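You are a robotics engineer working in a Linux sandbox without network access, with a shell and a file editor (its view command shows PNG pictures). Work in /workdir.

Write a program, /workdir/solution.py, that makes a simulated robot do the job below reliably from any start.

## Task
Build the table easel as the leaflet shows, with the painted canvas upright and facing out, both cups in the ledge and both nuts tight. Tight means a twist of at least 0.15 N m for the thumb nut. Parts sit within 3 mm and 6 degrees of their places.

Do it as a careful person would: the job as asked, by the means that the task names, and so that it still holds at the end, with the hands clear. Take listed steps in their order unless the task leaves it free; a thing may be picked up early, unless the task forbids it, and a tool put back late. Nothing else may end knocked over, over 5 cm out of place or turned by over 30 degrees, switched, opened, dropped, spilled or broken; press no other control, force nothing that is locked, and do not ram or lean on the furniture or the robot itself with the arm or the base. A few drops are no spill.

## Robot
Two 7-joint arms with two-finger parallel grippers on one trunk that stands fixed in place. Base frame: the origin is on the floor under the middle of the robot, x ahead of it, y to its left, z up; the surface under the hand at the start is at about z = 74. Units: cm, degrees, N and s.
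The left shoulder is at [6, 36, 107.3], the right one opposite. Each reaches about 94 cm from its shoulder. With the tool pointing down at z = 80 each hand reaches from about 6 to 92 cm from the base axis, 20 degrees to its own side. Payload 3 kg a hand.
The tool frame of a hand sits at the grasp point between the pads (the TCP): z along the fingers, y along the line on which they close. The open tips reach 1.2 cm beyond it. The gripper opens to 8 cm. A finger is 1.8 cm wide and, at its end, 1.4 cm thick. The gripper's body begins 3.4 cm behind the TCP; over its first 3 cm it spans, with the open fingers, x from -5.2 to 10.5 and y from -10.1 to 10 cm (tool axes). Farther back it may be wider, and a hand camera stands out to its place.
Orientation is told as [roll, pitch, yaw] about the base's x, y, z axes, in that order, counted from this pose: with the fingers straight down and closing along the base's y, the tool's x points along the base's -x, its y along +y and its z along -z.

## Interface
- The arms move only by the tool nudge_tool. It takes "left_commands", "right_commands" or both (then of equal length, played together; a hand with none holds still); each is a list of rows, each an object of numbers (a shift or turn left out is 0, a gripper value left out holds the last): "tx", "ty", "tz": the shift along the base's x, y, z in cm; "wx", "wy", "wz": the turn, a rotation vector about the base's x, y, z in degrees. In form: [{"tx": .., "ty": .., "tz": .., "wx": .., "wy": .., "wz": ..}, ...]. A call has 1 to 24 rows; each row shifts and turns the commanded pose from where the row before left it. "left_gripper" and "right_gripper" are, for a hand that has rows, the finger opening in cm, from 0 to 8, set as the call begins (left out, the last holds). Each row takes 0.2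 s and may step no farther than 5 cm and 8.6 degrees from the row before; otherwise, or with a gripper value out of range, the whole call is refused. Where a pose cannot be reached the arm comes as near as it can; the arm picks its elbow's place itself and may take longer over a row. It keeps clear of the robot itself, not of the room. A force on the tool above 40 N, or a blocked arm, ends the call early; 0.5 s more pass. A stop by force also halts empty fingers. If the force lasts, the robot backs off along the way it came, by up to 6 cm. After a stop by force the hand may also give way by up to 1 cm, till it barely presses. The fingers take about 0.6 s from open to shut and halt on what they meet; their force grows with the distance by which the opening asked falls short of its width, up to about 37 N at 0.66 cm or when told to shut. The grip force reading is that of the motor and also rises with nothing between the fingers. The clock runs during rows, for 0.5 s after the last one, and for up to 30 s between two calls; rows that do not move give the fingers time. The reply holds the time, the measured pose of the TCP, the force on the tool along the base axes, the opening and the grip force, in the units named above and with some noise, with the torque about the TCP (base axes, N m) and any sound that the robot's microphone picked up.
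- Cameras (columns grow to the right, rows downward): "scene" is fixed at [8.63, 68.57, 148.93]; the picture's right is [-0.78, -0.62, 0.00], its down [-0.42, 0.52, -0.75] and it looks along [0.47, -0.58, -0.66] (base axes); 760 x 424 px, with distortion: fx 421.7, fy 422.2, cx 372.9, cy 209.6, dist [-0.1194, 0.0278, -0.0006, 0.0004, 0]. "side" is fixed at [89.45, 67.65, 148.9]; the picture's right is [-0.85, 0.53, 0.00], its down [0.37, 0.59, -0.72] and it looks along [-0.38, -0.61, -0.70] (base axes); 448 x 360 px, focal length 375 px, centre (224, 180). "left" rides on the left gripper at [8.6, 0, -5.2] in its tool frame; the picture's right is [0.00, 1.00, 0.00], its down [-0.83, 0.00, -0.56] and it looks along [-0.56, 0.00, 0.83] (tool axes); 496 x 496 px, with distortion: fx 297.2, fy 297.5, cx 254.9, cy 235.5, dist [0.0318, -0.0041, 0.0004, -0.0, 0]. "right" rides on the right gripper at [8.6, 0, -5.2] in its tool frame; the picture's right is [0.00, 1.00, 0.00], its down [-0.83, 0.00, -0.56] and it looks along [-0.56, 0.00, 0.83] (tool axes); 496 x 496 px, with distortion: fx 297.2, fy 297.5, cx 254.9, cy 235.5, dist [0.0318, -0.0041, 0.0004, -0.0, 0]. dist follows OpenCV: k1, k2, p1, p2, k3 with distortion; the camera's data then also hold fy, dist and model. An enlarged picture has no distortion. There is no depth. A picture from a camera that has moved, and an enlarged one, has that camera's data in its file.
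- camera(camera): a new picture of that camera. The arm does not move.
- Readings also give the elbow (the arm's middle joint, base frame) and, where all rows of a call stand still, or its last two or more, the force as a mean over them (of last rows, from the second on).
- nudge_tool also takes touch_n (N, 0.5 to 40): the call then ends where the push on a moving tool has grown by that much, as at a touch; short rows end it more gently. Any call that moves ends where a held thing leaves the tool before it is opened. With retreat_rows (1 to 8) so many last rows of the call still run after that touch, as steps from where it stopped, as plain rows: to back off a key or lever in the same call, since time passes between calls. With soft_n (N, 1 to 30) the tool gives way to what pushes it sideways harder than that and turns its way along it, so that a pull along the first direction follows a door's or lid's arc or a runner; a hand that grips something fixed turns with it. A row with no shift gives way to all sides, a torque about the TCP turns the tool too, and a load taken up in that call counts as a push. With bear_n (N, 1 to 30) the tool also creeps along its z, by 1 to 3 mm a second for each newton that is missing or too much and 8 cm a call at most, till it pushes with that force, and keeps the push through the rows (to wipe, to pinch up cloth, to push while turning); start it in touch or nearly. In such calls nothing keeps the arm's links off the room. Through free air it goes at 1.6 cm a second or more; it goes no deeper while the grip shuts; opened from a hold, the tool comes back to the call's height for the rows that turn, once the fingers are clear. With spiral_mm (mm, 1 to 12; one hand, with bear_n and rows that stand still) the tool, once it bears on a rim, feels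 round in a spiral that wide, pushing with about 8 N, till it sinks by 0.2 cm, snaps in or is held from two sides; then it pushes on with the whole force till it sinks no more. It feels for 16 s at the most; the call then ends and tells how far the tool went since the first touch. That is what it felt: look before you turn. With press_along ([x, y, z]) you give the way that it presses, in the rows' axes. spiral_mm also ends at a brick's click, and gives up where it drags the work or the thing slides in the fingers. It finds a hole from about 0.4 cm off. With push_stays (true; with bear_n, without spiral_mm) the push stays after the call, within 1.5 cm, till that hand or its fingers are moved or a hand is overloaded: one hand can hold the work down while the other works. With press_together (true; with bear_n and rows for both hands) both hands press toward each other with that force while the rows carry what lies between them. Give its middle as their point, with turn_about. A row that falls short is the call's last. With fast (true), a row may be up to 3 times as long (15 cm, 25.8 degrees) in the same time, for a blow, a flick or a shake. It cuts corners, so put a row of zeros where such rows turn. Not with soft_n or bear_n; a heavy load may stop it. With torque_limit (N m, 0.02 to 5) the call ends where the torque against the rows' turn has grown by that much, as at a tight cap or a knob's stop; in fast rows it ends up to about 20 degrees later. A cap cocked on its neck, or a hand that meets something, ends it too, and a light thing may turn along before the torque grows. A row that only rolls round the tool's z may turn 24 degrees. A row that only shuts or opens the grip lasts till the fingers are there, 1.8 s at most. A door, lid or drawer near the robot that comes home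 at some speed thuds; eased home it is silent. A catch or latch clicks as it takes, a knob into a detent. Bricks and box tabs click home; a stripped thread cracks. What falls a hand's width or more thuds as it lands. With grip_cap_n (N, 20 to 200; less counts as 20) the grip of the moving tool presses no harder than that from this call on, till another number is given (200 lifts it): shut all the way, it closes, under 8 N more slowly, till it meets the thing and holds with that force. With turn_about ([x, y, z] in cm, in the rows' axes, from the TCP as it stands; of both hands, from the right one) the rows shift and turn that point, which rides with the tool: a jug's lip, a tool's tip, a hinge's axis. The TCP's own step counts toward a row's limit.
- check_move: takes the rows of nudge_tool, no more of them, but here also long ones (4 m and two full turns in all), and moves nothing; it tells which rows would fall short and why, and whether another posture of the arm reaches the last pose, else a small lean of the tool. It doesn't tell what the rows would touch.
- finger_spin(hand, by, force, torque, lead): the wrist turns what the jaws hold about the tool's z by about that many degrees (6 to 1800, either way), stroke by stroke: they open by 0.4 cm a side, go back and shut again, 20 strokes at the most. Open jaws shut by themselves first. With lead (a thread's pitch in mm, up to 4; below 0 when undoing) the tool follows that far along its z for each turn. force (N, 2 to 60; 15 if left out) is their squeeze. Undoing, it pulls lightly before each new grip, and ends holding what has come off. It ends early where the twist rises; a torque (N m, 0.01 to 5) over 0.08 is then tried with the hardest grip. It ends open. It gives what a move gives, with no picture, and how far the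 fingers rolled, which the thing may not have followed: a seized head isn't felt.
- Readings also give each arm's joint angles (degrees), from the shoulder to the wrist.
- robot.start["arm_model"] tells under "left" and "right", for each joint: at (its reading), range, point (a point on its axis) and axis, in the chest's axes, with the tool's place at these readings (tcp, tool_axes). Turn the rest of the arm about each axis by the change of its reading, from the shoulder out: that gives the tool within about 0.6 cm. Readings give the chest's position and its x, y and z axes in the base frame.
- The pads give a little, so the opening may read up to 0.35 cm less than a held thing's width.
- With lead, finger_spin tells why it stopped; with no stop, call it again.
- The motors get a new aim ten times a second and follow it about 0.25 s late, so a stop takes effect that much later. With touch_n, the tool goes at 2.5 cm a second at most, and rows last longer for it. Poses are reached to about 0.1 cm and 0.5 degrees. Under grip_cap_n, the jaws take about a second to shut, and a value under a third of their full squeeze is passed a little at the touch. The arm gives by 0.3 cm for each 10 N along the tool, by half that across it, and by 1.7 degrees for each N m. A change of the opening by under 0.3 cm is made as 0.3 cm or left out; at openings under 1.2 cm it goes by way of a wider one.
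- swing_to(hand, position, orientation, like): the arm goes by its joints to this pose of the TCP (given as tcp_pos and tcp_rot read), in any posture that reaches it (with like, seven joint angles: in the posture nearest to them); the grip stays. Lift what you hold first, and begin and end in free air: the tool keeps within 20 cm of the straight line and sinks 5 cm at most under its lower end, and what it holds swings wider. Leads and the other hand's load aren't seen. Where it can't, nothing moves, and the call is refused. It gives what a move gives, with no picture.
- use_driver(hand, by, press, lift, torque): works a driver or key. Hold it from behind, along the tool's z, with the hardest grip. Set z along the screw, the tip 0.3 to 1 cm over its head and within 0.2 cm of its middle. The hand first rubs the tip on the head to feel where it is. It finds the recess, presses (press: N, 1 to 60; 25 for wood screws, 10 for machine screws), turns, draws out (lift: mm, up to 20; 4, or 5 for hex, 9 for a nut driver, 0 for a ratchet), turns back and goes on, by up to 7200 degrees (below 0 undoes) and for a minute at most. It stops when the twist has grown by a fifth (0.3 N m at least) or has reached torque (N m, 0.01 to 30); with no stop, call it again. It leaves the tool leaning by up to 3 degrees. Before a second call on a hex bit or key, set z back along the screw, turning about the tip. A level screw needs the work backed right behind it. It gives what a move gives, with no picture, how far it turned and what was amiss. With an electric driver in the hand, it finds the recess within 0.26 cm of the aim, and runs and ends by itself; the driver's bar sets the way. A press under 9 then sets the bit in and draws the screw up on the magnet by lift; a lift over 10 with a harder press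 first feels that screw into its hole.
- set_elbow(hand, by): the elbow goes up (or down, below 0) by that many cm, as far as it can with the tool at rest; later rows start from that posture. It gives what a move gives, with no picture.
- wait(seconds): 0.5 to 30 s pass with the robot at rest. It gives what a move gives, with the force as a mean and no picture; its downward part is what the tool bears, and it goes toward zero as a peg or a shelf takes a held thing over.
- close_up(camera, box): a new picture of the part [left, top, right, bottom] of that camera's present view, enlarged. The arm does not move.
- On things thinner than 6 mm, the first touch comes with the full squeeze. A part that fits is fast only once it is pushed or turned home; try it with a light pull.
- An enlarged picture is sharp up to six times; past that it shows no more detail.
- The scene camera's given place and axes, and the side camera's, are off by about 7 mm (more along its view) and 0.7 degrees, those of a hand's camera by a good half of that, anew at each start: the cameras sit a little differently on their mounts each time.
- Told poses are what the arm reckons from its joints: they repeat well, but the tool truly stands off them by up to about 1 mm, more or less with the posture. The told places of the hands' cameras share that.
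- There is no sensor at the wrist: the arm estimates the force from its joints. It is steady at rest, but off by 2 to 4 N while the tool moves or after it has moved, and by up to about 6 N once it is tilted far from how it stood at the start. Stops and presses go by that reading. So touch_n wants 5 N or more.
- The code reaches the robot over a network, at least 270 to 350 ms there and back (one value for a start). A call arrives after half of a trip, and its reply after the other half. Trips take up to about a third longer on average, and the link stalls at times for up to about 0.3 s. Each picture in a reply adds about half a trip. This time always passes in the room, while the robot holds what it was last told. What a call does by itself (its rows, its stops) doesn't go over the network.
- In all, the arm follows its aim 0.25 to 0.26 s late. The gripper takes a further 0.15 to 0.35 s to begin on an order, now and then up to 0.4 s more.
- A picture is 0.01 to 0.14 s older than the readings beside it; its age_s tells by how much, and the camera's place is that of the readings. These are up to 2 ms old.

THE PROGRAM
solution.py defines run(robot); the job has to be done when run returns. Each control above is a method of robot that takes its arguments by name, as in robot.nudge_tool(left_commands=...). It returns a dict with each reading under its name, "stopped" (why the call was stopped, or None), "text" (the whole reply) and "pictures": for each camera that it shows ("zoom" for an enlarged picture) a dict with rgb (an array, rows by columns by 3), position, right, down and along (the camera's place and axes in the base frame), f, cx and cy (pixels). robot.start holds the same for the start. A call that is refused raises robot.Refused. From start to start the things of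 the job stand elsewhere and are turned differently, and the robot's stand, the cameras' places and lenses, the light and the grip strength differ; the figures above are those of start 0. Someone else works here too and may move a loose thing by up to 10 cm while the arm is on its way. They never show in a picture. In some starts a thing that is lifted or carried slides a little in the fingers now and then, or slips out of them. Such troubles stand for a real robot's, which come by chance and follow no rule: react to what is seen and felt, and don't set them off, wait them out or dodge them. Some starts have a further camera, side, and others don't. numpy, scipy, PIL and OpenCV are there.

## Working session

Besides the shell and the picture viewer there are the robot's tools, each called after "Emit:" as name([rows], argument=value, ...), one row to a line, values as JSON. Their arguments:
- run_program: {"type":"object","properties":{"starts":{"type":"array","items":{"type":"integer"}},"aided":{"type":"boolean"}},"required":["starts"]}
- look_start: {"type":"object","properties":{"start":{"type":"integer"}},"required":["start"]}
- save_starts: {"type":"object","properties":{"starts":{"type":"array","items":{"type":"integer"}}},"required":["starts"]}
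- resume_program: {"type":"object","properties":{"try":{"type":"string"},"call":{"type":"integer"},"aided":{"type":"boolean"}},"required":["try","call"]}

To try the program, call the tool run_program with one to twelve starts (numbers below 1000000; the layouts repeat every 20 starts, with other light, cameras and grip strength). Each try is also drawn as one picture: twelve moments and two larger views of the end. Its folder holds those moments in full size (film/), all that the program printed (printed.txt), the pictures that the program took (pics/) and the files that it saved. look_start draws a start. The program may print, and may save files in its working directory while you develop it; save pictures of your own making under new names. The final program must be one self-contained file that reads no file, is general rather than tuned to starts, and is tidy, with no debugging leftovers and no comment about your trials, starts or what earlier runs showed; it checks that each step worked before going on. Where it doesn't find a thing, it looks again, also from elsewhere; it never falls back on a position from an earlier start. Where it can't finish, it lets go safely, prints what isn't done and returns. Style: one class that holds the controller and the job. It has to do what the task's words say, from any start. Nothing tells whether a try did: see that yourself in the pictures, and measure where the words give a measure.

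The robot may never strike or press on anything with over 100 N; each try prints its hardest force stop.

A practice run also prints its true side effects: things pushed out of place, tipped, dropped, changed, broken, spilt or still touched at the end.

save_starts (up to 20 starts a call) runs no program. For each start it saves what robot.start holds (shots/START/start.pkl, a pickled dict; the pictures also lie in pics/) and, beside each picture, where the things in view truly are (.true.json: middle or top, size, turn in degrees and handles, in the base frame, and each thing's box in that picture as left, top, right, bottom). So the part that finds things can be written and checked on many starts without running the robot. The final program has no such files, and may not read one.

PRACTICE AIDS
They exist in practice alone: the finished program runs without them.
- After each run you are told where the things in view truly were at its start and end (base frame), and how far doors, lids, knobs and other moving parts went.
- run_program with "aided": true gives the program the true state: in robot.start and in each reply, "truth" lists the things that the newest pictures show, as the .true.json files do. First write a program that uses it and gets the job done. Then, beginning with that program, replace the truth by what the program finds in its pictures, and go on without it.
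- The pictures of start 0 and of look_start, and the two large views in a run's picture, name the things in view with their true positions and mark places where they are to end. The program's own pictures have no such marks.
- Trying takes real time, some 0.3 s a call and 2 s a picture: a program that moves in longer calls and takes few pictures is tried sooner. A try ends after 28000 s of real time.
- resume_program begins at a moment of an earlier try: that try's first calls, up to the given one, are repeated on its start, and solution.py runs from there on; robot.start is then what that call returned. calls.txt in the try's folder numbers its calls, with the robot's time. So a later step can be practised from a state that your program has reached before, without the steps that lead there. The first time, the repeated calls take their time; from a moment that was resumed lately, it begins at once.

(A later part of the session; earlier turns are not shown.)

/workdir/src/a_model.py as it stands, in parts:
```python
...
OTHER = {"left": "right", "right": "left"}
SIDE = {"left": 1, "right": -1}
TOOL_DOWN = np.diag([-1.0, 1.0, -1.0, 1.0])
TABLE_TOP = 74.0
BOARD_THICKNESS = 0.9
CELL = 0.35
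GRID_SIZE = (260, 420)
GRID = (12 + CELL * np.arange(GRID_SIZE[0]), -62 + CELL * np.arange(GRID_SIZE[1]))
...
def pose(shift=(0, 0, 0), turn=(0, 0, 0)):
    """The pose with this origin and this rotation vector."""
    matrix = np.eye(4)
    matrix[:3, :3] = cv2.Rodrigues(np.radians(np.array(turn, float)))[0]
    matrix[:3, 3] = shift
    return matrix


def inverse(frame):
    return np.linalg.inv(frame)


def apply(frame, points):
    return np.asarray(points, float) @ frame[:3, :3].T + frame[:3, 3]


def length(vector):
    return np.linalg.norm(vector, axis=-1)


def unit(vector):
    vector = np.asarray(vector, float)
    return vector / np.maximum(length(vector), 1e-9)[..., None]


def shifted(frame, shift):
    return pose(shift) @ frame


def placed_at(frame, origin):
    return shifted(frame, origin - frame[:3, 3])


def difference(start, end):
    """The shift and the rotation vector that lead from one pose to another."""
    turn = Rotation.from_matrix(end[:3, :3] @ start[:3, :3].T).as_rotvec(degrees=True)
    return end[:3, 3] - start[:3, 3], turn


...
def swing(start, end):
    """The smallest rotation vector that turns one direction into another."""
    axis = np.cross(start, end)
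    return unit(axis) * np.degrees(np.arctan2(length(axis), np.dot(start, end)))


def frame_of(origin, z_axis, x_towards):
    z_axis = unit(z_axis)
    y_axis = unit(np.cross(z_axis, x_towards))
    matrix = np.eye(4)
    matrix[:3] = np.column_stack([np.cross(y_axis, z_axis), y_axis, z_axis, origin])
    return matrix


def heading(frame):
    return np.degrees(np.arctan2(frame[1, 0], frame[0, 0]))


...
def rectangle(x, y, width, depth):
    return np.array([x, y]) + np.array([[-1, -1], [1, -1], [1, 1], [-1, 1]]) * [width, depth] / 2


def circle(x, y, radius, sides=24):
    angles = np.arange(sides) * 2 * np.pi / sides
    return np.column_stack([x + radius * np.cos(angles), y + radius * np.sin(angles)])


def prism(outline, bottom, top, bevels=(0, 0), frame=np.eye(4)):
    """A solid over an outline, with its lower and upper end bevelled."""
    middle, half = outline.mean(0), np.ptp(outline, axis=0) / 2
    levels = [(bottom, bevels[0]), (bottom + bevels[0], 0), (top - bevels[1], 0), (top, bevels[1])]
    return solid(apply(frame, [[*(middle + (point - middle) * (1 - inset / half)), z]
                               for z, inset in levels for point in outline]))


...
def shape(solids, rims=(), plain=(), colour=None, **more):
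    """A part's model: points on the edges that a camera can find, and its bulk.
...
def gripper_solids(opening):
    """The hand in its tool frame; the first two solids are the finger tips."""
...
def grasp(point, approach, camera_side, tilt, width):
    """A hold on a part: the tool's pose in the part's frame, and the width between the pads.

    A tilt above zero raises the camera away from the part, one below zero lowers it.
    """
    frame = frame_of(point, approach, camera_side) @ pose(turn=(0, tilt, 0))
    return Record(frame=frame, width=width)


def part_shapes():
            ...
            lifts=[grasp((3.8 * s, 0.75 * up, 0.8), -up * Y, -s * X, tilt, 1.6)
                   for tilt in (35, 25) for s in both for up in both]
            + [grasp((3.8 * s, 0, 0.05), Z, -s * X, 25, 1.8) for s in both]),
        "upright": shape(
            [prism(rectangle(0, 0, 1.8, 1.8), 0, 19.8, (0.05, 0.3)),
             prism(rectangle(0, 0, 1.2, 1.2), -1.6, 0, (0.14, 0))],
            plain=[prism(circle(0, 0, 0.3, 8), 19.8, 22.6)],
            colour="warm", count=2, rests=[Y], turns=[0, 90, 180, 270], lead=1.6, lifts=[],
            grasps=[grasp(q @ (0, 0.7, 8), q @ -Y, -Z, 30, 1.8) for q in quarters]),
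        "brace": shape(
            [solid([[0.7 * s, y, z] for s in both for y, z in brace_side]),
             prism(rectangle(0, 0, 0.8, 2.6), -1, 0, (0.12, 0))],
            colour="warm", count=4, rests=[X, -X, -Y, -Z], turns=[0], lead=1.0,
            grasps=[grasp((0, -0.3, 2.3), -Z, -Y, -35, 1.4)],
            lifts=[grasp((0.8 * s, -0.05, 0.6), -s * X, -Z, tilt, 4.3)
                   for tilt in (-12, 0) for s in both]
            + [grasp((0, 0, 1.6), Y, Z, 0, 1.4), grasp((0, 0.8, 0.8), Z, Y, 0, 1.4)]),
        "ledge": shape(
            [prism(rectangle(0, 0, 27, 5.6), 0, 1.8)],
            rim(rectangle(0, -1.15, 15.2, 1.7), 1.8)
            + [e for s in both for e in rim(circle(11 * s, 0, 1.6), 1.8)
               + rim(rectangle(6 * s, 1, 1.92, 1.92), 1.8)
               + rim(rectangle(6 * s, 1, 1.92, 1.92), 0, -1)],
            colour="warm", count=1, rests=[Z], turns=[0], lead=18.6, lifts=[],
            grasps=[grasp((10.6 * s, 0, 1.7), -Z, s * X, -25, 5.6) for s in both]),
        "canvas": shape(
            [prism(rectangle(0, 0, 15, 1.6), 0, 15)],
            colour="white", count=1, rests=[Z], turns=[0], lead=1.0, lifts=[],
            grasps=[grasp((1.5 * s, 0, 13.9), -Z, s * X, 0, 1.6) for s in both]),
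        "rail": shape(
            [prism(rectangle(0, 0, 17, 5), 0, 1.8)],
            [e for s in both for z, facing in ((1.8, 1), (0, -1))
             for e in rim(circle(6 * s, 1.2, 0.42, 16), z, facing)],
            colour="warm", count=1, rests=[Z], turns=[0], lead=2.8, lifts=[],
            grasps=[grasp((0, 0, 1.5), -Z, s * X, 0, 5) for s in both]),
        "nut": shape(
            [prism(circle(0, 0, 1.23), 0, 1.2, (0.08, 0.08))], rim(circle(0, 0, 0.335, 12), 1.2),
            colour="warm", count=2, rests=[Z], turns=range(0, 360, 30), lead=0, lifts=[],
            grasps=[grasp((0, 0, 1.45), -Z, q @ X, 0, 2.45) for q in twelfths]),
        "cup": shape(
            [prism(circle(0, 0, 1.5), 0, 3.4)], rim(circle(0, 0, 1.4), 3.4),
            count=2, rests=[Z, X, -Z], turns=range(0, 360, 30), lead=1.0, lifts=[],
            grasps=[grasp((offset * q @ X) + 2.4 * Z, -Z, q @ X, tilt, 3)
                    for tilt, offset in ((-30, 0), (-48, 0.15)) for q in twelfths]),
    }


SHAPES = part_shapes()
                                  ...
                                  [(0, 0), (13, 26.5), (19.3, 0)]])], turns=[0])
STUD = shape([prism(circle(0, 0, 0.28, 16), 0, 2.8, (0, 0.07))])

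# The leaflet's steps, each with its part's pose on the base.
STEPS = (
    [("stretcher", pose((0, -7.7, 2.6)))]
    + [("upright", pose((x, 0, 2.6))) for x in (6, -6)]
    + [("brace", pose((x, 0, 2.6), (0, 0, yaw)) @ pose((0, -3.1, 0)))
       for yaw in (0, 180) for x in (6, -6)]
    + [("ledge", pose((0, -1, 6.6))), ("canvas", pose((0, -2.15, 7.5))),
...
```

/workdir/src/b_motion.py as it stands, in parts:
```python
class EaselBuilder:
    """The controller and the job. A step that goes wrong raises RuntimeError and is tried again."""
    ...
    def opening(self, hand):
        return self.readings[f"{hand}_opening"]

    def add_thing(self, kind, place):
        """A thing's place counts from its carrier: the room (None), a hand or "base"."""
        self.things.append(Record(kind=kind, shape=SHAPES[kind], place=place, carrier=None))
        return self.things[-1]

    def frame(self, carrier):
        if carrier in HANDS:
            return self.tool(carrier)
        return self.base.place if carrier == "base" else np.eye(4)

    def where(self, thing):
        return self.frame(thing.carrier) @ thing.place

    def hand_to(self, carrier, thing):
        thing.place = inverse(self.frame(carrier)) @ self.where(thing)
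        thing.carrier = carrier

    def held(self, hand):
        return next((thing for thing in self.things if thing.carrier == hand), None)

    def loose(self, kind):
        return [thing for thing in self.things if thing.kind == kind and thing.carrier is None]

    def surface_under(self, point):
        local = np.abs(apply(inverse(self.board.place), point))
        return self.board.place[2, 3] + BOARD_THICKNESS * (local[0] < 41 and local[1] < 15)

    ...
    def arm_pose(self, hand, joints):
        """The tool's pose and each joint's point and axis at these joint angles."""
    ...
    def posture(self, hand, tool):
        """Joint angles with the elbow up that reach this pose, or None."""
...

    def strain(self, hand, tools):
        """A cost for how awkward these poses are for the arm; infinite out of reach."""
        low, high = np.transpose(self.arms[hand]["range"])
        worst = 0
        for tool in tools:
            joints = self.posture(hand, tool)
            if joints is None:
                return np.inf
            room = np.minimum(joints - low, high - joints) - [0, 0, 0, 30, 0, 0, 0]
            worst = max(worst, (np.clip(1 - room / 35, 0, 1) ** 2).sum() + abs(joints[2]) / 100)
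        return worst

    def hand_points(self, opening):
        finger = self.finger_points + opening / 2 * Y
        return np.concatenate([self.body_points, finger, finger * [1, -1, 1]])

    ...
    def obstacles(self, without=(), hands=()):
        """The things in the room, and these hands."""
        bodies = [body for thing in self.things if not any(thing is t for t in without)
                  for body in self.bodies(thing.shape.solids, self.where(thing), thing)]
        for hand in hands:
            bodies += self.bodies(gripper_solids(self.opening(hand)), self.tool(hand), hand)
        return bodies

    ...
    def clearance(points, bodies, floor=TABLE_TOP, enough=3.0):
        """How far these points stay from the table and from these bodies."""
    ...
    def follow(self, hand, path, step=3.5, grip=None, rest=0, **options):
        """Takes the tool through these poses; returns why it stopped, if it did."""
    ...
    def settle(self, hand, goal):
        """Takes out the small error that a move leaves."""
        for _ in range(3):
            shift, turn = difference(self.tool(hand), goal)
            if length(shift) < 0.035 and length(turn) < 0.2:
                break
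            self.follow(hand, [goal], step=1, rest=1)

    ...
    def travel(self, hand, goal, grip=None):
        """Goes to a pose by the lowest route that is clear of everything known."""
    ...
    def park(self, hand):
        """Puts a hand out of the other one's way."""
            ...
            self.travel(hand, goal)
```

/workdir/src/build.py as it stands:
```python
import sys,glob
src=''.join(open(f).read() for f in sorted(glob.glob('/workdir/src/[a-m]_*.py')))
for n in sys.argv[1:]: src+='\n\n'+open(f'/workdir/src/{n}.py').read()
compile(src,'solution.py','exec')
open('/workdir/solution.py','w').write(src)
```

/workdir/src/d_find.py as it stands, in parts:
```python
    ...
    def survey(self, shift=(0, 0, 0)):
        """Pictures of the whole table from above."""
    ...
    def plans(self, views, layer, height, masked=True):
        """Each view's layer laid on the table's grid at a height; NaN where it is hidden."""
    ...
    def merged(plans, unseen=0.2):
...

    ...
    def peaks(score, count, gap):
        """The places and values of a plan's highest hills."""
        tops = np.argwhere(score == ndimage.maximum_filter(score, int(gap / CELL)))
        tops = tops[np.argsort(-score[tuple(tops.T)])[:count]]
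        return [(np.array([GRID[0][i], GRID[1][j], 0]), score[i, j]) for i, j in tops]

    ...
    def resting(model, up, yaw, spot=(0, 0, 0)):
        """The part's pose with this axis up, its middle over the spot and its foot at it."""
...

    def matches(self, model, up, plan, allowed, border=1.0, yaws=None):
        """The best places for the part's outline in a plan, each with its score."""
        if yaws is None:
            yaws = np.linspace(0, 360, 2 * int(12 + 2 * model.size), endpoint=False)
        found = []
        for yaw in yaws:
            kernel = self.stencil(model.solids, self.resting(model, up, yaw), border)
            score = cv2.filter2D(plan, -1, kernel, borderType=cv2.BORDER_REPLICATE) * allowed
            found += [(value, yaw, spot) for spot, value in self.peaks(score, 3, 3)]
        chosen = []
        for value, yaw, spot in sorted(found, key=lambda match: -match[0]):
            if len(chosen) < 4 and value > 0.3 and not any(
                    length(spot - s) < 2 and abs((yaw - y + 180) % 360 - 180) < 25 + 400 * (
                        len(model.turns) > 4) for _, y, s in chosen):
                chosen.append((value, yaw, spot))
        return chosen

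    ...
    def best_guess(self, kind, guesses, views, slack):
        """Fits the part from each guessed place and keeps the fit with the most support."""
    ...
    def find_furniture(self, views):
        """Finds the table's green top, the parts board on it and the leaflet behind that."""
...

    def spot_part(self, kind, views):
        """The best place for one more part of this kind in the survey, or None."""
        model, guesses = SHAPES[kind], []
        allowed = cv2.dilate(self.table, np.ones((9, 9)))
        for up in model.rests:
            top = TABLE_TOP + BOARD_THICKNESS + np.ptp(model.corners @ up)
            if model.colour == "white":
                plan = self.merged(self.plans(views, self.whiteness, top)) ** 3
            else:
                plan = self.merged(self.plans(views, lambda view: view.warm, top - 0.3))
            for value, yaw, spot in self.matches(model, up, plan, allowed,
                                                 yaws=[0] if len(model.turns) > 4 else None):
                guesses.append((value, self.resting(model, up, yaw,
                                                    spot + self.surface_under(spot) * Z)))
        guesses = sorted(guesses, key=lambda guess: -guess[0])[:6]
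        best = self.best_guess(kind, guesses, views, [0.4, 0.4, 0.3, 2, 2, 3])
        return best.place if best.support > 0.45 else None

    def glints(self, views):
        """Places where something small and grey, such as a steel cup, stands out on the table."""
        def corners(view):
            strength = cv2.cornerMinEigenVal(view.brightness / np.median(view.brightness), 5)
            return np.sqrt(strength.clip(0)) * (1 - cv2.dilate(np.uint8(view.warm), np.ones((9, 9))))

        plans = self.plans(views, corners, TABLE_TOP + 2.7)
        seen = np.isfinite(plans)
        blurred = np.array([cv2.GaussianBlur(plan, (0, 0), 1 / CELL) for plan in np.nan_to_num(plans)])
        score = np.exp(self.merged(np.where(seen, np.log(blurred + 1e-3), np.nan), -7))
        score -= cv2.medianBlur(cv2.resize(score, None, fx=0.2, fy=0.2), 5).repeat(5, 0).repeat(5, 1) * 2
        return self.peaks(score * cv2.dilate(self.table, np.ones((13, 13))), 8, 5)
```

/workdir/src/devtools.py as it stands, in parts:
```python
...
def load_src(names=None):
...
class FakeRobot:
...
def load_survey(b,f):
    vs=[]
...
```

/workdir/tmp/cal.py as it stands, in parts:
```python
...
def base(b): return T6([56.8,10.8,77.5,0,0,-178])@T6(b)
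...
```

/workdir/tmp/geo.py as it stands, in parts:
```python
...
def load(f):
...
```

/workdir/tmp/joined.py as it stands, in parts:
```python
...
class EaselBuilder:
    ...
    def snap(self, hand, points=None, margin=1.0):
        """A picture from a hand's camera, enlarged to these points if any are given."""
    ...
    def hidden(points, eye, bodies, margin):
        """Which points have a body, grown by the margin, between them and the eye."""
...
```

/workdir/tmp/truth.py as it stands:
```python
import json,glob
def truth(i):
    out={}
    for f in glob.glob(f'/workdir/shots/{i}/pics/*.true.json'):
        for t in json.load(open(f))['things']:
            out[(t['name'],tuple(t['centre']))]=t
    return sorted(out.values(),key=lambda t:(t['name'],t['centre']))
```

```bash
cd /workdir && python3 - <<'E'
import re
p='src/d_find.py'; s=open(p).read()
s=s.replace('''        tops = np.argwhere(score == ndimage.maximum_filter(score, int(gap / CELL)))
''','''        tops = np.argwhere((score == cv2.dilate(score, np.ones((int(gap / CELL) | 1,) * 2)))
                           & (score > score.max() / 10))
''')
s=s.replace('''            found += [(value, yaw, spot) for spot, value in self.peaks(score, 3, 3)]''','''            found += [(value, yaw, spot) for spot, value in self.peaks(score, count, 3)]''')
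s=s.replace("def matches(self, model, up, plan, allowed, border=1.0, yaws=None):","def matches(self, model, up, plan, allowed, border=1.0, yaws=None, count=4):")
s=s.replace("if len(chosen) < 4 and value > 0.3","if len(chosen) < count and value > 0.3")
a=s.index("    def spot_part(self"); b=s.index("    def glints(self")
s=s[:a]+'''    def missing(self, kind):
        return SHAPES[kind].count - sum(thing.kind == kind for thing in self.things)

    def spot_parts(self, kind, views):
        """Adds the parts of this kind that the survey shows and that aren't known yet."""
        model, guesses, count = SHAPES[kind], [], 3 + 2 * self.missing(kind)
        allowed = cv2.dilate(self.table, np.ones((9, 9)))
        for up in model.rests:
            top = TABLE_TOP + BOARD_THICKNESS + np.ptp(model.corners @ up)
            if model.colour == "white":
                plan = self.merged(self.plans(views, self.whiteness, top)) ** 3
            else:
                plan = self.merged(self.plans(views, lambda view: view.warm, top - 0.3))
            yaws = [0] if len(model.turns) > 4 else None
            for value, yaw, spot in self.matches(model, up, plan, allowed, yaws=yaws, count=count):
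                guesses.append((value, self.resting(model, up, yaw,
                                                    spot + self.surface_under(spot) * Z)))
        guesses = sorted(guesses, key=lambda guess: -guess[0])[:count + 2]
        fits = [self.best_guess(kind, [guess], views, [0.4, 0.4, 0.3, 2, 2, 3]) for guess in guesses]
        for fit in sorted(fits, key=lambda fit: -fit.merit):
            if self.missing(kind) and fit.support > 0.45 and self.is_vacant(model, fit.place):
                self.add_thing(kind, fit.place)

    def is_vacant(self, model, place):
        """Whether the part could be at this place without lying inside another one."""
        core = apply(place, (model.corners + 2 * model.middle) / 3)
        return self.clearance(core, self.obstacles([self.board]), 0) > -0.1

'''+s[b:]
open(p,'w').write(s)

p='src/b_motion.py'; s=open(p).read()
a=s.index("    def strain(self"); b=s.index("    def hand_points(self")
s=s[:a]+'''    def strain(self, hand, tools, bodies=()):
        """A cost for how awkward these poses are for the arm; infinite out of reach."""
        low, high = np.transpose(self.arms[hand]["range"])
        worst = 0
        for tool in tools:
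            joints = self.posture(hand, tool)
            if joints is None:
                return np.inf
            play = np.minimum(joints - low, high - joints) - [0, 0, 0, 30, 0, 0, 0]
            points = self.arm_pose(hand, joints)[1]
            forearm = np.concatenate([np.linspace(points[3], points[5], 12), points[6:]])
            room = self.clearance(forearm, bodies, enough=9)
            if room < 5:
                return np.inf
            worst = max(worst, (np.clip(1 - play / 35, 0, 1) ** 2).sum() + abs(joints[2]) / 100
                        + (9 - room) ** 2 / 8)
        return worst

'''+s[b:]
open(p,'w').write(s)

p='src/a_model.py'; s=open(p).read()
s=s.replace('''            colour="warm", count=1, rests=[Z], turns=[0], lead=18.6, lifts=[],
''','''            colour="warm", count=1, rests=[Z], turns=[0], lead=15.8,
            lifts=[grasp((0, 0, 1.6), -Z, s * X, 0, 5.6) for s in both],
''')
s=s.replace('''            count=2, rests=[Z, X, -Z], turns=range(0, 360, 30), lead=1.0, lifts=[],
''','''            count=2, rests=[Z, X, -Z], turns=range(0, 360, 30), lead=1.0,
            lifts=[grasp(2.4 * Z, -Z, q @ X, 0, 3) for q in twelfths]
            + [grasp(1.7 * Z, -X, s * Z, 0, 3) for s in both],
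''')
s=s.replace('''STUD = shape([prism(circle(0, 0, 0.28, 16), 0, 2.8, (0, 0.07))])''','''SHAPES["stud"] = shape([prism(circle(0, 0, 0.28, 16), 19.8, 22.6, (0, 0.07))])''')
s=s.replace('''BOARD_THICKNESS = 0.9
''','''BOARD_THICKNESS = 0.9
BACK_OFF = 8.0
''')
open(p,'w').write(s)
E
cat > src/e_plan.py <<'E'

    # ------------------------------------------------------------ planning

    def effort(self, hand, tool, opening, bodies, rise=0):
        """The cost of bringing the open hand to this pose, from behind and from above."""
        points = self.hand_points(opening)
        swept = np.concatenate([apply(tool, points - back * Z) for back in (0, 2, 5, BACK_OFF)]
                               + [apply(tool, points) + up * Z for up in np.arange(2, rise + 4, 2)])
        room = self.clearance(swept, [body for body in bodies if body.owner is not self.board], 0)
        ground = self.clearance(swept, [body for body in bodies if body.owner is self.board])
        if room < 0.1 or ground < -0.2:
            return np.inf
        tools = [tool, tool @ pose(-BACK_OFF * Z)] + [shifted(tool, (rise + 4) * Z)] * (rise > 0)
        return 0.4 / room + self.strain(hand, tools, bodies)

    def ways_to_take(self, thing, holds, place=None):
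        """Each hand and hold that can take the thing, with its cost, cheapest first."""
        place = thing.place if place is None else place
        bodies = self.obstacles([thing])
        ways = [Record(thing=thing, hand=hand, hold=hold,
                       cost=self.effort(hand, place @ hold.frame, hold.width + 1.6, bodies))
                for hand in HANDS for hold in holds if (place @ hold.frame)[2, 2] < -0.5]
        return sorted((way for way in ways if way.cost < np.inf), key=lambda way: way.cost)

    def way_to_seat(self, thing, hand, hold, seat, known):
        """The cost of seating the part with this hold, and the turn of the seat that suits it."""
        bodies, options = self.obstacles([thing]), []
        for turn in thing.shape.turns:
            goal = seat @ pose(turn=turn * Z)
            key = (hand, *np.rint(10.1 * goal @ hold.frame).astype(int).flat)
            if key not in known:
                known[key] = self.effort(hand, self.base.place @ goal @ hold.frame,
                                         hold.width + 1, bodies, thing.shape.lead)
            options.append((known[key], goal))
        return min(options, key=lambda option: option[0])

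    def direct_way(self, things, seat, known, place=None):
        """The cheapest way for one hand to take one of these parts to the seat, or None."""
        ways = [way for thing in things for way in self.ways_to_take(thing, thing.shape.grasps, place)]
        for way in ways:
            cost, way.seat = self.way_to_seat(way.thing, way.hand, way.hold, seat, known)
            way.cost += cost
        return min((way for way in ways if way.cost < 4), key=lambda way: way.cost, default=None)

    def handover_way(self, things, seat, known):
        """The cheapest way for one hand to lift a part and the other to seat it, or None."""
        options = []
        for way in (way for thing in things for way in self.ways_to_take(thing, thing.shape.lifts)):
            giver = self.bodies(gripper_solids(way.hold.width + 1), way.hold.frame)
            for hold in way.thing.shape.grasps:
                points = apply(hold.frame, self.hand_points(hold.width + 1.6))
                room = self.clearance(points, giver, -np.inf)
                if room > 0.15:
                    cost, goal = self.way_to_seat(way.thing, OTHER[way.hand], hold, seat, known)
                    options.append((way.cost + cost + 0.3 / room, way, hold, goal))
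        for cost, way, hold, goal in sorted(options, key=lambda option: option[0])[:6]:
            way.meeting = self.meeting_place(way, hold) if cost < np.inf else None
            if way.meeting is not None:
                way.second_hold, way.seat = hold, goal
                return way
        return None

    def meeting_place(self, way, hold):
        """A pose of the part in the air at which the second hand can take it over, or None."""
        first, second = way.hold.frame[:3, 2], hold.frame[:3, 2]
        across = first - second + 0.05 * (hold.frame[:3, 3] - way.hold.frame[:3, 3])
        to_part = inverse(frame_of(way.thing.shape.middle, -first - second, across))
        upright = frame_of((0, 0, 0), Z, -SIDE[way.hand] * Y)
        bodies, best = self.obstacles([way.thing]), (2.5, None)
        x = np.clip(self.board.place[0, 3], 50, 56)
        options = itertools.product((96, 102, 108), (-4, 6), (0, -30, 30, -60, 60), (0, -25, 25))
        for dislike, (z, y, yaw, lean) in sorted(
                ((o[0] - 96) / 40 + abs(o[2]) / 300 + abs(o[3]) / 200, o) for o in options):
            place = pose((x, y, z), yaw * Z) @ pose(turn=lean * Y) @ upright @ to_part
            cost = dislike
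            for hand, grip in ((way.hand, way.hold), (OTHER[way.hand], hold)):
                if cost < best[0] - 0.3:
                    cost += self.effort(hand, place @ grip.frame, grip.width + 2, bodies)
                else:
                    cost = np.inf
            best = min(best, (cost, place), key=lambda option: option[0])
        return best[1]
E
cat > src/f_handle.py <<'E'

    # ------------------------------------------------------------ looking closely

    def viewpoint(self, hand, point, distance, yaw, pitch):
        """The tool's pose that has the point in the clear part of the camera's view."""
        tool = pose(turn=yaw * Z) @ pose(turn=pitch * Y) @ TOOL_DOWN
        return shifted(tool, point - apply(tool @ self.mount[hand], distance * unit([0, -0.14, 1])))

    def look_at(self, hand, points, distance, yaw=0, pitch=18, without=None):
        """A picture of these points from the reachable viewpoint that is nearest the one asked."""
        bodies, middle = self.obstacles([self.held(hand)], [OTHER[hand]]), points.mean(0)
        screens = [body for body in bodies if body.owner is not without
                   and body.corners[:, 2].max() > points[:, 2].max() + 2]
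        options = []
        for turn, lower in itertools.product(range(-180, 180, 30), (0, 16, 32, -16)):
            tool = self.viewpoint(hand, middle, distance, yaw + turn, pitch - lower)
            covered = self.hidden(points, (tool @ self.mount[hand])[:3, 3], screens, 0).mean()
            options.append((abs(turn) / 60 + abs(lower) / 20 + 8 * covered, tool))
        for _, tool in sorted(options, key=lambda option: option[0]):
            if (self.clearance(apply(tool, self.hand_points(8)), bodies) > 2
                    and self.strain(hand, [tool], bodies) < 1.2):
                self.travel(hand, tool, grip=None if self.held(hand) else 8)
                return self.snap(hand, points, 2)
        raise RuntimeError(f"the {hand} hand has no viewpoint")

    def corners_of(self, thing):
        return apply(self.where(thing), thing.shape.corners)

    def nearest_hand(self, point):
        return min(HANDS, key=lambda hand: length((point - self.arms[hand]["point"][0])[:2]))

    def locate(self, thing, views, slack, axes=np.eye(4), needed=0.4):
        """Corrects the thing's place from pictures, the last of which has to show it there."""
        result = self.fit(thing, views, slack, axes)
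        if result.supports[-1] < needed:
            raise RuntimeError(f"the {thing.kind} is not where it was expected")
        thing.place = result.place

    def calibrate(self, hand):
        """Measures how the camera sits on the hand, from views of one part from all sides."""
        self.park(OTHER[hand])
        thing = min(self.loose("base") + self.loose("rail") + self.loose("stretcher"), key=lambda t: (
            length((t.place[:3, 3] - self.arms[hand]["point"][0])[:2]) - 1.5 * t.shape.size))
        views = [self.look_at(hand, self.corners_of(thing), distance, -SIDE[hand] * yaw, pitch)
                 for distance, yaw, pitch in
                 [(30, -60, 10), (38, 0, 30), (26, 0, -5), (30, 90, 18), (28, 170, 10)]]
        for slack in (0.5, 0.2):
            result = self.fit(thing, views, [slack] * 3 + [2] * 3, calibrate=True)
            if min(result.supports) < 0.45:
                raise RuntimeError(f"the views of the {thing.kind} disagree")
            thing.place = result.place
            self.mount_error[hand] = self.mount_error[hand] @ result.remount

    # ------------------------------------------------------------ taking and letting go

    def set_grip(self, hand, opening):
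        self.follow(hand, [], grip=opening, rest=6)

    def take(self, hand, thing, hold):
        """Closes a hand on a thing that lies in the room or is in the other hand."""
        views, in_air = [], thing.carrier in HANDS
        for back, slack in ((BACK_OFF, 0.5), (3.5, 0.2)):
            goal = self.where(thing) @ hold.frame @ pose(-back * Z)
            if views:
                self.move(hand, goal)
            else:
                self.travel(hand, goal, grip=hold.width + 1.6)
            views.append(self.snap(hand, self.corners_of(thing), 1.5))
            if in_air:
                self.locate(thing, views, [slack / 2] * 3 + [1] * 3, thing.place @ hold.frame)
            else:
                self.locate(thing, views, [slack, slack, 0.15, 1, 1, 8 * slack])
        goal = self.where(thing) @ hold.frame
        self.move(hand, goal @ pose(-1.5 * Z), step=1)
        self.follow(hand, [goal], step=0.4, touch_n=8, rest=1)
        if length(self.tool(hand)[:3, 3] - goal[:3, 3]) > 0.45:
            raise RuntimeError(f"the fingers met something on their way round the {thing.kind}")
        self.set_grip(hand, 0)
        if not -0.55 < self.opening(hand) - hold.width < 0.3:
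            self.set_grip(hand, hold.width + 1.6)
            raise RuntimeError(f"the fingers did not close on the {thing.kind}")
        giver = thing.carrier
        self.hand_to(hand, thing)
        self.centre_in_hand(thing, hold)
        if in_air:
            self.let_go(giver)
            self.park(giver)
        else:
            self.move(hand, shifted(self.tool(hand), 4 * Z), step=1.5)
        self.check_hold(hand)

    @staticmethod
    def centre_in_hand(thing, hold):
        """The pads set the part square and midway between them."""
        place = pose(turn=swing(thing.place[:3, :3] @ hold.frame[:3, 1], Y)) @ thing.place
        thing.place = shifted(place, -(place @ hold.frame)[1, 3] * Y)
        thing.width = hold.width

    def check_hold(self, hand, view=None):
        """Measures how the part sits in the fingers; it may have slid."""
        thing = self.held(hand)
        if self.opening(hand) < thing.width - 0.6:
            raise RuntimeError(f"the {thing.kind} slipped out of the fingers")
        view = view or self.snap(hand, self.corners_of(thing))
        self.locate(thing, [view], [0.2, 0.03, 0.2, 0.4, 2.5, 0.4])

    def let_go(self, hand):
        """Opens the fingers a little and draws them back."""
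        self.set_grip(hand, self.opening(hand) + 1.2)
        self.move(hand, self.tool(hand) @ pose(-BACK_OFF * Z), step=2)

    def move(self, hand, goal, step=2.5):
        """A short, straight move through free air."""
        stopped = self.follow(hand, [goal], step=step)
        if stopped:
            raise RuntimeError(f"the {hand} hand was stopped ({stopped})")

    def set_down(self, hand, place):
        """Lowers the held thing on this place till it touches, and leaves it there."""
        thing = self.held(hand)
        self.travel(hand, shifted(place, 1.5 * Z) @ inverse(thing.place))
        self.check_hold(hand)
        goal = place @ inverse(thing.place)
        self.move(hand, shifted(goal, 0.7 * Z))
        self.follow(hand, [shifted(goal, -0.2 * Z)], step=0.15, touch_n=5)
        self.hand_to(None, thing)
        thing.place = placed_at(thing.place, [*thing.place[:2, 3], place[2, 3]])
        self.let_go(hand)

    def carry(self, thing, places):
        """Moves a thing to the first of these places that one hand can bring it to."""
        bodies = self.obstacles([thing])
        ways = self.ways_to_take(thing, thing.shape.grasps + thing.shape.lifts)[:8]
        for place in places:
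            for way in ways:
                if self.effort(way.hand, place @ way.hold.frame, way.hold.width + 1.2, bodies) < 2:
                    self.park(OTHER[way.hand])
                    self.take(way.hand, thing, way.hold)
                    return self.set_down(way.hand, place)
        raise RuntimeError(f"there is no way to move the {thing.kind}")

    # ------------------------------------------------------------ putting a part in its place

    def hover(self, thing, seat, gap):
        """The tool's pose that has the held part this far over the mouth of its seat."""
        return shifted(self.base.place @ seat, (thing.shape.lead + gap) * Z) @ inverse(thing.place)

    def line_up(self, hand, seat):
        """Brings the held part over its seat, with both in the same pictures."""
        thing, views = self.held(hand), []
        for gap, slack in ((5, 0.3), (0.8, 0.1), (0.6, 0.05)):
            if views:
                self.move(hand, self.hover(thing, seat, gap))
            else:
                self.travel(hand, self.hover(thing, seat, gap))
            views.append(self.snap(hand))
            self.check_hold(hand, views[-1])
            self.locate(self.base, views, [slack, slack, 0.1, 0.2, 0.2, 4 * slack], needed=0.3)
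        self.settle(hand, self.hover(thing, seat, 0.4))

    def shortfall(self, hand, seat):
        """How far the held part is above its seat."""
        thing = self.held(hand)
        return (self.where(thing) - self.base.place @ seat)[2, 3]

    def push_home(self, hand, seat):
        thing = self.held(hand)
        sink = self.shortfall(hand, seat) + 0.2
        self.follow(hand, [shifted(self.tool(hand), -sink * Z)], step=0.2, touch_n=8)
        if self.shortfall(hand, seat) > 0.35:
            self.follow(hand, [], rest=4, bear_n=12, spiral_mm=4, press_along=[0, 0, -1])
        self.follow(hand, [], rest=6, bear_n=20, press_along=[0, 0, -1])
        if self.shortfall(hand, seat) > 0.35:
            self.move(hand, self.hover(thing, seat, 2), step=1)
            raise RuntimeError(f"the {thing.kind} did not go in")

    def fetch(self, kind, seat):
        """Gets a part of this kind into a hand that can seat it; returns that hand and the seat."""
        known = {}
        way = self.direct_way(self.loose(kind), seat, known)
        if way:
            self.park(OTHER[way.hand])
            self.take(way.hand, way.thing, way.hold)
            return way.hand, way.seat
        way = self.handover_way(self.loose(kind), seat, known)
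        if not way:
            raise RuntimeError(f"there is no way to take the {kind}")
        self.park(OTHER[way.hand])
        self.take(way.hand, way.thing, way.hold)
        self.travel(way.hand, way.meeting @ inverse(way.thing.place))
        self.check_hold(way.hand)
        self.take(OTHER[way.hand], way.thing, way.second_hold)
        return OTHER[way.hand], way.seat

    def mount_part(self, kind, seat):
        hand, seat = self.fetch(kind, seat)
        thing = self.held(hand)
        self.line_up(hand, seat)
        self.push_home(hand, seat)
        thing.carrier, thing.place = "base", seat
        self.let_go(hand)
        view = self.snap(hand)
E
cat > src/g_job.py <<'E'

    # ------------------------------------------------------------ the job

    def take_stock(self, views):
        """Brings the list of loose things up to date from a survey."""
        self.things = [thing for thing in self.things if thing.carrier is not None]
        self.find_furniture(views)
        for kind in ("canvas", "base", "ledge", "rail", "upright", "stretcher", "brace", "nut"):
            if self.missing(kind):
                self.spot_parts(kind, views)
        self.base = next(iter(self.loose("base")), None)

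    def site(self):
        """The base's place for the build: on the board, between the parts, facing the robot."""
        board = self.board.place
        back = np.clip(52 - board[0, 3], -4.5, 4.5)
        return board @ pose((-3, back, BOARD_THICKNESS))

    def prepare(self):
        views = self.survey()
        self.take_stock(views)
        for hand in HANDS:
            self.calibrate(hand)
        self.take_stock(views)

    def position_base(self):
        self.carry(self.base, [self.site()])
        hand = self.nearest_hand(self.base.place[:3, 3])
        view = self.look_at(hand, self.corners_of(self.base), 32)
        self.locate(self.base, [view], [0.3, 0.3, 0.05, 0.1, 0.1, 2])
E
cat > src/x_dev.py <<'E'
import json, pickle, time, os, traceback
np.set_printoptions(precision=2, suppress=True, linewidth=170)
CFG = json.load(open('/workdir/tmp/dev.json'))


class Proxy:
    def __init__(s, robot, n=0):
        s.robot = robot; s.n = n; s.start = robot.start; s.Refused = robot.Refused; s.truth = robot.start.get('truth')
    def __getattr__(s, name):
        f = getattr(s.robot, name)
        def call(**k):
            s.n += 1
            r = f(**k)
            s.last = r
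            return r
        return call


class Dev(EaselBuilder):
    verbose = CFG.get('verbose', 1)
    def log(self, *a):
        if self.verbose: print(f'[{self.robot.n}]', *a)
    def view_of(self, hand, picture):
        v = super().view_of(hand, picture); v.n = self.robot.n
        v.state = pickle.dumps(self.state())
        if CFG.get('keep', 1): pickle.dump((hand, picture, v.state), open(f'v{v.n:03d}.pkl', 'wb'))
        return v
    def state(self):
        things = [{k: v for k, v in vars(t).items() if k != 'shape'} for t in self.things]
        d = {k: v for k, v in vars(self).items() if k not in ('robot', 'things', 'base', 'board', 'lens', 'readings', 'body_points', 'finger_points', 'part_points', 'table')}
        return dict(d=d, things=things, n=self.robot.n, table=None if self.table is None else np.packbits(self.table),
                    readings={k: v for k, v in self.readings.items() if k not in ('pictures', 'truth')})
    def restore(self, st):
        vars(self).update(st['d']); self.readings = st['readings']
        self.table = None if st['table'] is None else np.unpackbits(st['table'])[:GRID_SIZE[0] * GRID_SIZE[1]].reshape(GRID_SIZE)
        self.things = [Record(**t, shape=SHAPES[t['kind']]) for t in st['things']]
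        self.base = next((t for t in self.things if t.kind == 'base'), None)
        self.board = next((t for t in self.things if t.kind == 'board'), None)
    def checkpoint(self, name):
        pickle.dump((self.state(), {h: dict(self.lens[h]) for h in HANDS}), open(f'state_{name}.pkl', 'wb'))
        print(f'== {name} at call {self.robot.n} cpu {time.process_time():.0f}')
    def fit(self, thing, views, slack, *a, **k):
        r = super().fit(thing, views, slack, *a, **k)
        if any(thing is t for t in self.things) or getattr(thing, 'show', 0):
            sh = apply(r.place, thing.shape.middle) - apply(thing.place, thing.shape.middle); tu = difference(thing.place, r.place)[1]
            if self.verbose > 1 or min(r.supports) < 0.5:
                self.log(f'  fit {thing.kind}@{thing.carrier} v{getattr(views[-1], "n", 0)} sup', np.array(r.supports), 'n=%d' % r.found, 'd', sh, tu.round(1), 'sd', r.doubt[:3] if r.found else '')
            if r.found and CFG.get('keep', 1):
                v = views[-1]; f = f'o{v.n:03d}.png'
                im = cv2.imread(f) if os.path.exists(f) else cv2.resize(v.lens['rgb'][:, :, ::-1], None, fx=1.5, fy=1.5)
                for u in r.marks[-1].pixels: cv2.circle(im, tuple(np.rint((u + .5) * 1.5 - .5).astype(int).tolist()), 1, (255, 0, 0) if thing.carrier in HANDS else (0, 0, 255), -1)
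                cv2.imwrite(f, im)
        return r
    def act(self, control, **a):
        s = super().act(control, **a)
        hand = a.get('hand') or ('left' if 'left_commands' in a else 'right')
        opts = {k: v for k, v in a.items() if not k.endswith('commands')}
        if s or (self.verbose > 1 and (set(opts) & {'bear_n', 'touch_n', 'by'})):
            self.log(' ', control, hand, opts, '->', s, 'F', self.readings[hand + '_wrist_force'], 'at', self.tool(hand)[:3, 3], 'op', self.opening(hand))
        if ('spiral_mm' in a or control == 'finger_spin') and self.verbose > 1 or 'thud' in self.readings['text'] or 'click' in self.readings['text']:
            self.log('   text:', [l for l in self.readings['text'].split('\n') if not l.startswith(('left_', 'right_', 'chest', 'clock'))])
        return s
    def shortfall(self, *a):
        r = super().shortfall(*a)
        if self.verbose > 1: self.log('  shortfall %.2f' % r)
        return r
    def take(self, hand, thing, hold):
        t = self.where(thing) @ hold.frame
        self.log('take', thing.kind, hand, 'at', t[:3, 3].round(1), 'z', t[:3, 2], 'x', t[:3, 0])
        return super().take(hand, thing, hold)
    def show(self):
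        print('; '.join(f'{t.kind} {apply(self.where(t), t.shape.middle).round(1)}' for t in self.things if t.carrier != 'base'))


def make(robot):
    if 'arm_model' in robot.start and not CFG.get('state'):
        return Dev(Proxy(robot))
    st, lens = pickle.load(open(CFG['state'], 'rb'))
    p = Proxy(robot, st['n'])
    p.start = {**st['readings'], 'pictures': lens}
    b = Dev(p); b.restore(st)
    return b
E
cat > src/x_run1.py <<'E'
def run(robot):
    b = make(robot)
    first = CFG.get('first', -2)
    try:
        if first <= -2:
            b.prepare(); b.show()
            for h in HANDS: print(h, difference(np.eye(4), b.mount_error[h]))
            b.checkpoint('-1')
        if first <= -1:
            b.position_base(); b.checkpoint('0')
        for i, (kind, seat) in enumerate(STEPS):
            if first <= i < CFG.get('last', 99):
                b.mount_part(kind, seat); b.checkpoint(str(i + 1))
    except RuntimeError:
        print(traceback.format_exc()[-700:])
E
echo '{"verbose":2,"last":1}' > tmp/dev.json
python3 src/build.py x_dev x_run1 && cat > tmp/t5.py <<'E'
import sys; sys.path.insert(0,'src')
from devtools import *
globals().update(load_src()); np.set_printoptions(precision=2,suppress=True,linewidth=150)
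d=sys.argv[1]; i=int(d.split('start')[1].strip('/'))
b=EaselBuilder(FakeRobot(i)); vs=load_survey(b,d+'/survey.pkl')
t=time.time(); b.take_stock(vs); print(time.time()-t,[t.kind for t in b.things])
b.base.place=b.site(); print(b.base.place[:3,3])
for kind,seat in STEPS[:-2]:
    t=time.time(); known={}
    w=b.direct_way(b.loose(kind),seat,known) or b.handover_way(b.loose(kind),seat,known)
    if w is None: print(kind,'NONE'); th=b.loose(kind)[0]
    else:
        th=w.thing; print(kind,w.hand,'%.2f'%w.cost,th.place[:2,3],getattr(w,'meeting',np.zeros((4,4)))[:3,3],'%.1fs'%(time.time()-t))
    th.carrier='base'; th.place=seat
E
python3 tmp/t5.py runs/009_start10
```

```text
21.16739797592163 ['board', 'leaflet', 'canvas', 'base', 'ledge', 'rail', 'upright', 'upright', 'stretcher', 'brace', 'brace', 'brace', 'brace', 'nut', 'nut']
[53.52 14.93 74.78]
stretcher NONE
upright NONE
upright NONE
brace left 0.19 [ 47.69 -24.08] [ 56.41   7.04 107.  ] 2.6s
brace left 0.21 [ 47.66 -16.38] [ 56.41   7.04 107.  ] 2.6s
brace NONE
brace NONE
ledge left 0.13 [73.52 39.19] [56.1  -4.17 95.12] 0.7s
canvas right 1.32 [ 70.04 -10.4 ] [0. 0. 0.] 0.2s
rail right 0.48 [61.8  -9.95] [0. 0. 0.] 0.3s
nut NONE
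nut NONE
```

```bash
cd /workdir && cat > tmp/t6.py <<'E'
import sys; sys.path.insert(0,'src')
from devtools import *
globals().update(load_src()); np.set_printoptions(precision=2,suppress=True,linewidth=150)
b=EaselBuilder(FakeRobot(10))
try: T=pickle.load(open('tmp/t6.pkl','rb'))
except Exception:
    vs=load_survey(b,'runs/009_start10/survey.pkl'); b.take_stock(vs); T=[(t.kind,t.place) for t in b.things]; pickle.dump(T,open('tmp/t6.pkl','wb'))
b.things=[]
for k,p in T: b.add_thing(k,p)
b.board=b.loose('board')[0]; b.base=b.loose('base')[0]; b.base.place=b.site()
def why(hand,tool,opening,thing,rise=0):
    points=b.hand_points(opening); bodies=b.obstacles([thing])
    swept = np.concatenate([apply(tool, points - back * Z) for back in (0, 2, 5, BACK_OFF)]+ [apply(tool, points) + up * Z for up in np.arange(2, rise + 4, 2)])
    c={}
    for x in bodies:
        r=b.clearance(swept,[x],0)
        if r<1: c[x.owner.kind]=round(min(r,c.get(x.owner.kind,9)),2)
    print('  ',hand,c,b.posture(hand,tool),b.strain(hand,[tool]),b.strain(hand,[tool],bodies),b.effort(hand,tool,opening,bodies,rise))
for n,(kind,seat) in enumerate(STEPS[:7]):
    th=b.loose(kind)[0]
    if n in(0,1,5,6):
        print(kind,'pick')
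        for h in th.shape.grasps+th.shape.lifts:
            if (th.place@h.frame)[2,2]<-.5 and n<2: why('left',th.place@h.frame,h.width+1.6,th)
        print(kind,'place')
        for h in th.shape.grasps:
            why('left',b.base.place@seat@h.frame,h.width+1,th,th.shape.lead)
    if n in (0,5):
        for l in th.shape.lifts:
            print([round(b.clearance(apply(h.frame,b.hand_points(h.width+1.6)),b.bodies(gripper_solids(l.width+1),l.frame),-99),2) for h in th.shape.grasps],end=' ')
        print()
    th.carrier='base'; th.place=seat
E
python3 tmp/t6.py
```

```text
stretcher pick
   left {'board': np.float64(0.09), 'upright': np.float64(0.0)} [-40.15  34.78  29.05 129.22  31.59  34.97  48.46] 0.624358911742898 0.9048439143182407 inf
   left {'board': np.float64(0.13), 'base': np.float64(0.53), 'ledge': np.float64(0.95), 'upright': np.float64(-0.02)} [ 41.1   34.68 -25.76 127.01 -29.38  38.45 -46.85] 0.5224840454571225 0.856518499739255 inf
   left {'board': np.float64(0.12), 'upright': np.float64(0.01)} [-32.78  31.46  24.73 131.89  25.42  28.44  56.79] 0.6750735580155413 0.6750735580155413 inf
   left {'board': np.float64(0.16), 'upright': np.float64(-0.02)} [ 34.35  31.46 -21.96 130.13 -23.6   31.24 -54.39] 0.5839880308337526 0.6583234047096139 inf
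stretcher place
   left {} [ 27.94  19.74   0.   145.36   0.01  14.93 -61.72] 1.0000074601216007 1.0000074601216007 1.1353294635072306
   left {} [ 41.28  20.26 -10.72 145.04  14.28  15.48 107.75] 1.567657048520854 1.567657048520854 inf
[np.float64(0.77), np.float64(1.1)] [np.float64(0.77), np.float64(1.1)] [np.float64(1.1), np.float64(0.77)] [np.float64(1.1), np.float64(0.77)] [np.float64(1.1), np.float64(1.1)] [np.float64(1.1), np.float64(1.1)] [np.float64(1.1), np.float64(1.1)] [np.float64(1.1), np.float64(1.1)] [np.float64(1.23), np.float64(1.23)] [np.float64(1.23), np.float64(1.23)] 
upright pick
   left {'board': np.float64(-0.26), 'upright': np.float64(0.81)} [ 50.27  31.17 -46.61 150.04 -41.67  12.24 -39.98] 1.4660985323785733 1.4660985323785733 inf
upright place
   left {} [  15.88   54.98    7.94   71.51   15.36  109.76 -158.22] 0.07936458553234513 0.07936458553234513 inf
   left {} [ -24.     30.65   41.7   130.54   77.25   39.58 -146.98] 0.795713920106691 0.795713920106691 0.9861465872570009
   left {} None inf inf inf
   left {} [ 95.4   75.78 -67.36  94.6   16.67  84.17 113.  ] 1.4733372600333077 1.4733372600333077 inf
brace pick
brace place
   left {'base': np.float64(0.8), 'upright': np.float64(0.75)} [  18.2    46.07    6.58   90.34    9.3    76.22 -160.35] 0.06581274674946906 1.117486895047674 1.6495235327680862
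[np.float64(0.4)] [np.float64(0.4)] [np.float64(-0.17)] [np.float64(-0.17)] [np.float64(-2.17)] [np.float64(-0.51)] 
brace pick
brace place
   left {'base': np.float64(0.8), 'upright': np.float64(0.75)} [  10.3    40.08    3.84  100.93    5.96   73.2  -169.13] 0.03838390391846549 1.3746738845977422 1.9067105223181544
```

```bash
cd /workdir && python3 - <<'E'
p='src/a_model.py'; s=open(p).read()
s=s.replace('''            grasps=[grasp((0, -0.3, 2.3), -Z, -Y, -35, 1.4)],
            lifts=[grasp((0.8 * s, -0.05, 0.6), -s * X, -Z, tilt, 4.3)
                   for tilt in (-12, 0) for s in both]
''','''            grasps=[grasp((0, -0.25, 2.8), -Z, -Y, -34, 1.4)],
            lifts=[grasp((0.8 * s, -0.05, 0.6), -s * X, side * Z, tilt, 4.3)
                   for side, tilt in ((-1, -12), (-1, -3), (1, 0)) for s in both]
''')
s=s.replace('''            grasps=[grasp(q @ (0, 0.7, 8), q @ -Y, -Z, 30, 1.8) for q in quarters]),''','''            grasps=[grasp(q @ (0, 0.75, 8), q @ -Y, -Z, tilt, 1.8)
                    for tilt in (30, 20) for q in quarters]),''')
s=s.replace('''SHAPES["stud"] =''','''SHAPES["holder"] = shape([prism(rectangle(0, 0, 8, 4), 0, 1)])
SHAPES["stud"] =''')
s=s.replace('''    return Record(frame=frame, width=width)''','''    return Record(frame=frame, width=width, play=1.6)''')
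open(p,'w').write(s)

p='src/e_plan.py'; s=open(p).read()
a=s.index("    def ways_to_take("); b=s.index("    def way_to_seat(")
s=s[:a]+'''    def ways_to_take(self, thing, holds):
        """Each hand and hold that can take the thing, with its cost, cheapest first."""
        bodies, ways = self.obstacles([thing]), []
        for hand, hold in itertools.product(HANDS, holds):
            tool = thing.place @ hold.frame
            for play in (1.6, 0.9) if tool[2, 2] < -0.5 else ():
                cost = self.effort(hand, tool, hold.width + play, bodies) + (1.6 - play)
                ways.append(Record(thing=thing, hand=hand, cost=cost,
                                   hold=Record(frame=hold.frame, width=hold.width, play=play)))
                if cost < 1.5:
                    break
        return sorted((way for way in ways if way.cost < np.inf), key=lambda way: way.cost)

'''+s[b:]
s=s.replace("def direct_way(self, things, seat, known, place=None):","def direct_way(self, things, seat, known):")
s=s.replace("thing.shape.grasps, place)]","thing.shape.grasps)]")
s=s.replace("if way.cost < 4)","if way.cost < 5)")
s=s.replace("self.hand_points(hold.width + 1.6))","self.hand_points(hold.width + hold.play))")
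s+='''
    def free_places(self, thing, near, turns=(0,)):
        """Places on the board, clear of the easel and the other things, nearest to a point first."""
        bodies = self.obstacles([thing, self.board]) + self.bodies([WORK_SPACE], self.site())
        up = max(thing.shape.rests, key=lambda axis: (thing.place[:3, :3] @ axis)[2])
        level = pose(turn=swing(thing.place[:3, :3] @ up, Z)) @ thing.place
        yaw = heading(level @ inverse(self.resting(thing.shape, up, 0)))
        options = []
        for x, y, turn in itertools.product(range(-38, 39, 2), range(-12, 13, 2), turns):
            spot = apply(self.board.place, (x, y, BOARD_THICKNESS))
            place = self.resting(thing.shape, up, yaw + turn, spot)
            on_board = np.abs(apply(inverse(self.board.place) @ place, thing.shape.corners))
            if (on_board[:, :2] < (40, 14)).all():
                room = self.clearance(apply(place, self.part_points[thing.kind]), bodies, 0, 5)
                if room > 2:
                    options.append((length(spot - near) - 6 * room + abs(turn) / 30, place))
        chosen = []
        for _, place in sorted(options, key=lambda option: option[0]):
            if len(chosen) < 40 and all(np.abs(place - other).max() > 0.7 and (
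                    length(place[:3, 3] - other[:3, 3]) > 5 or np.abs(place - other)[:, :3].max() > 0.3)
                    for other in chosen):
                chosen.append(place)
        return chosen
'''
open(p,'w').write(s)

p='src/a_model.py'; s=open(p).read()
s=s.replace('''
# The leaflet's steps''','''WORK_SPACE = prism(rectangle(0, 0, 31, 25), -2, 10)

# The leaflet's steps''')
open(p,'w').write(s)

p='src/f_handle.py'; s=open(p).read()
s=s.replace("grip=hold.width + 1.6)","grip=hold.width + hold.play)").replace("self.set_grip(hand, hold.width + 1.6)","self.set_grip(hand, hold.width + hold.play)")
open(p,'w').write(s)

p='src/g_job.py'; s=open(p).read()
s=s.replace('''    def take_stock(self, views):''','''    def take_stock(self, views, kinds=("canvas", "base", "ledge", "rail", "upright", "stretcher", "brace", "nut")):''')
s=s.replace('''for kind in ("canvas", "base", "ledge", "rail", "upright", "stretcher", "brace", "nut"):
            if''','''for kind in kinds:
            if''')
s=s.replace('''        self.take_stock(views)
        for hand''','''        self.take_stock(views, ("canvas", "base", "rail"))
        for hand''')
s=s.replace('''    def position_base(self):
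''','''    def position_base(self):
        zone = self.bodies([WORK_SPACE], self.site())
        for thing in self.loose("cup") + self.loose("nut"):
            if self.clearance(self.corners_of(thing), zone, 0) < 1:
                self.carry(thing, self.free_places(thing, thing.place[:3, 3]))
''')
open(p,'w').write(s)
E
python3 src/build.py x_dev x_run1 && python3 tmp/t5.py runs/009_start10
```

```text
20.77668023109436 ['board', 'leaflet', 'canvas', 'base', 'ledge', 'rail', 'upright', 'upright', 'stretcher', 'brace', 'brace', 'brace', 'brace', 'nut', 'nut']
[53.52 14.93 74.78]
stretcher left 2.51 [55.76 34.03] [55.93 -3.79 95.8 ] 2.7s
upright left 4.62 [45.77 48.05] [0. 0. 0.] 0.5s
upright NONE
brace left 0.19 [ 47.69 -24.08] [ 56.37   7.06 107.  ] 3.5s
brace left 0.21 [ 47.66 -16.38] [ 56.37   7.06 107.  ] 2.7s
brace NONE
brace NONE
ledge left 0.13 [73.52 39.19] [56.1  -4.17 95.12] 1.0s
canvas right 1.32 [ 70.04 -10.4 ] [0. 0. 0.] 0.3s
rail right 0.48 [61.8  -9.95] [0. 0. 0.] 0.3s
nut NONE
nut NONE
```

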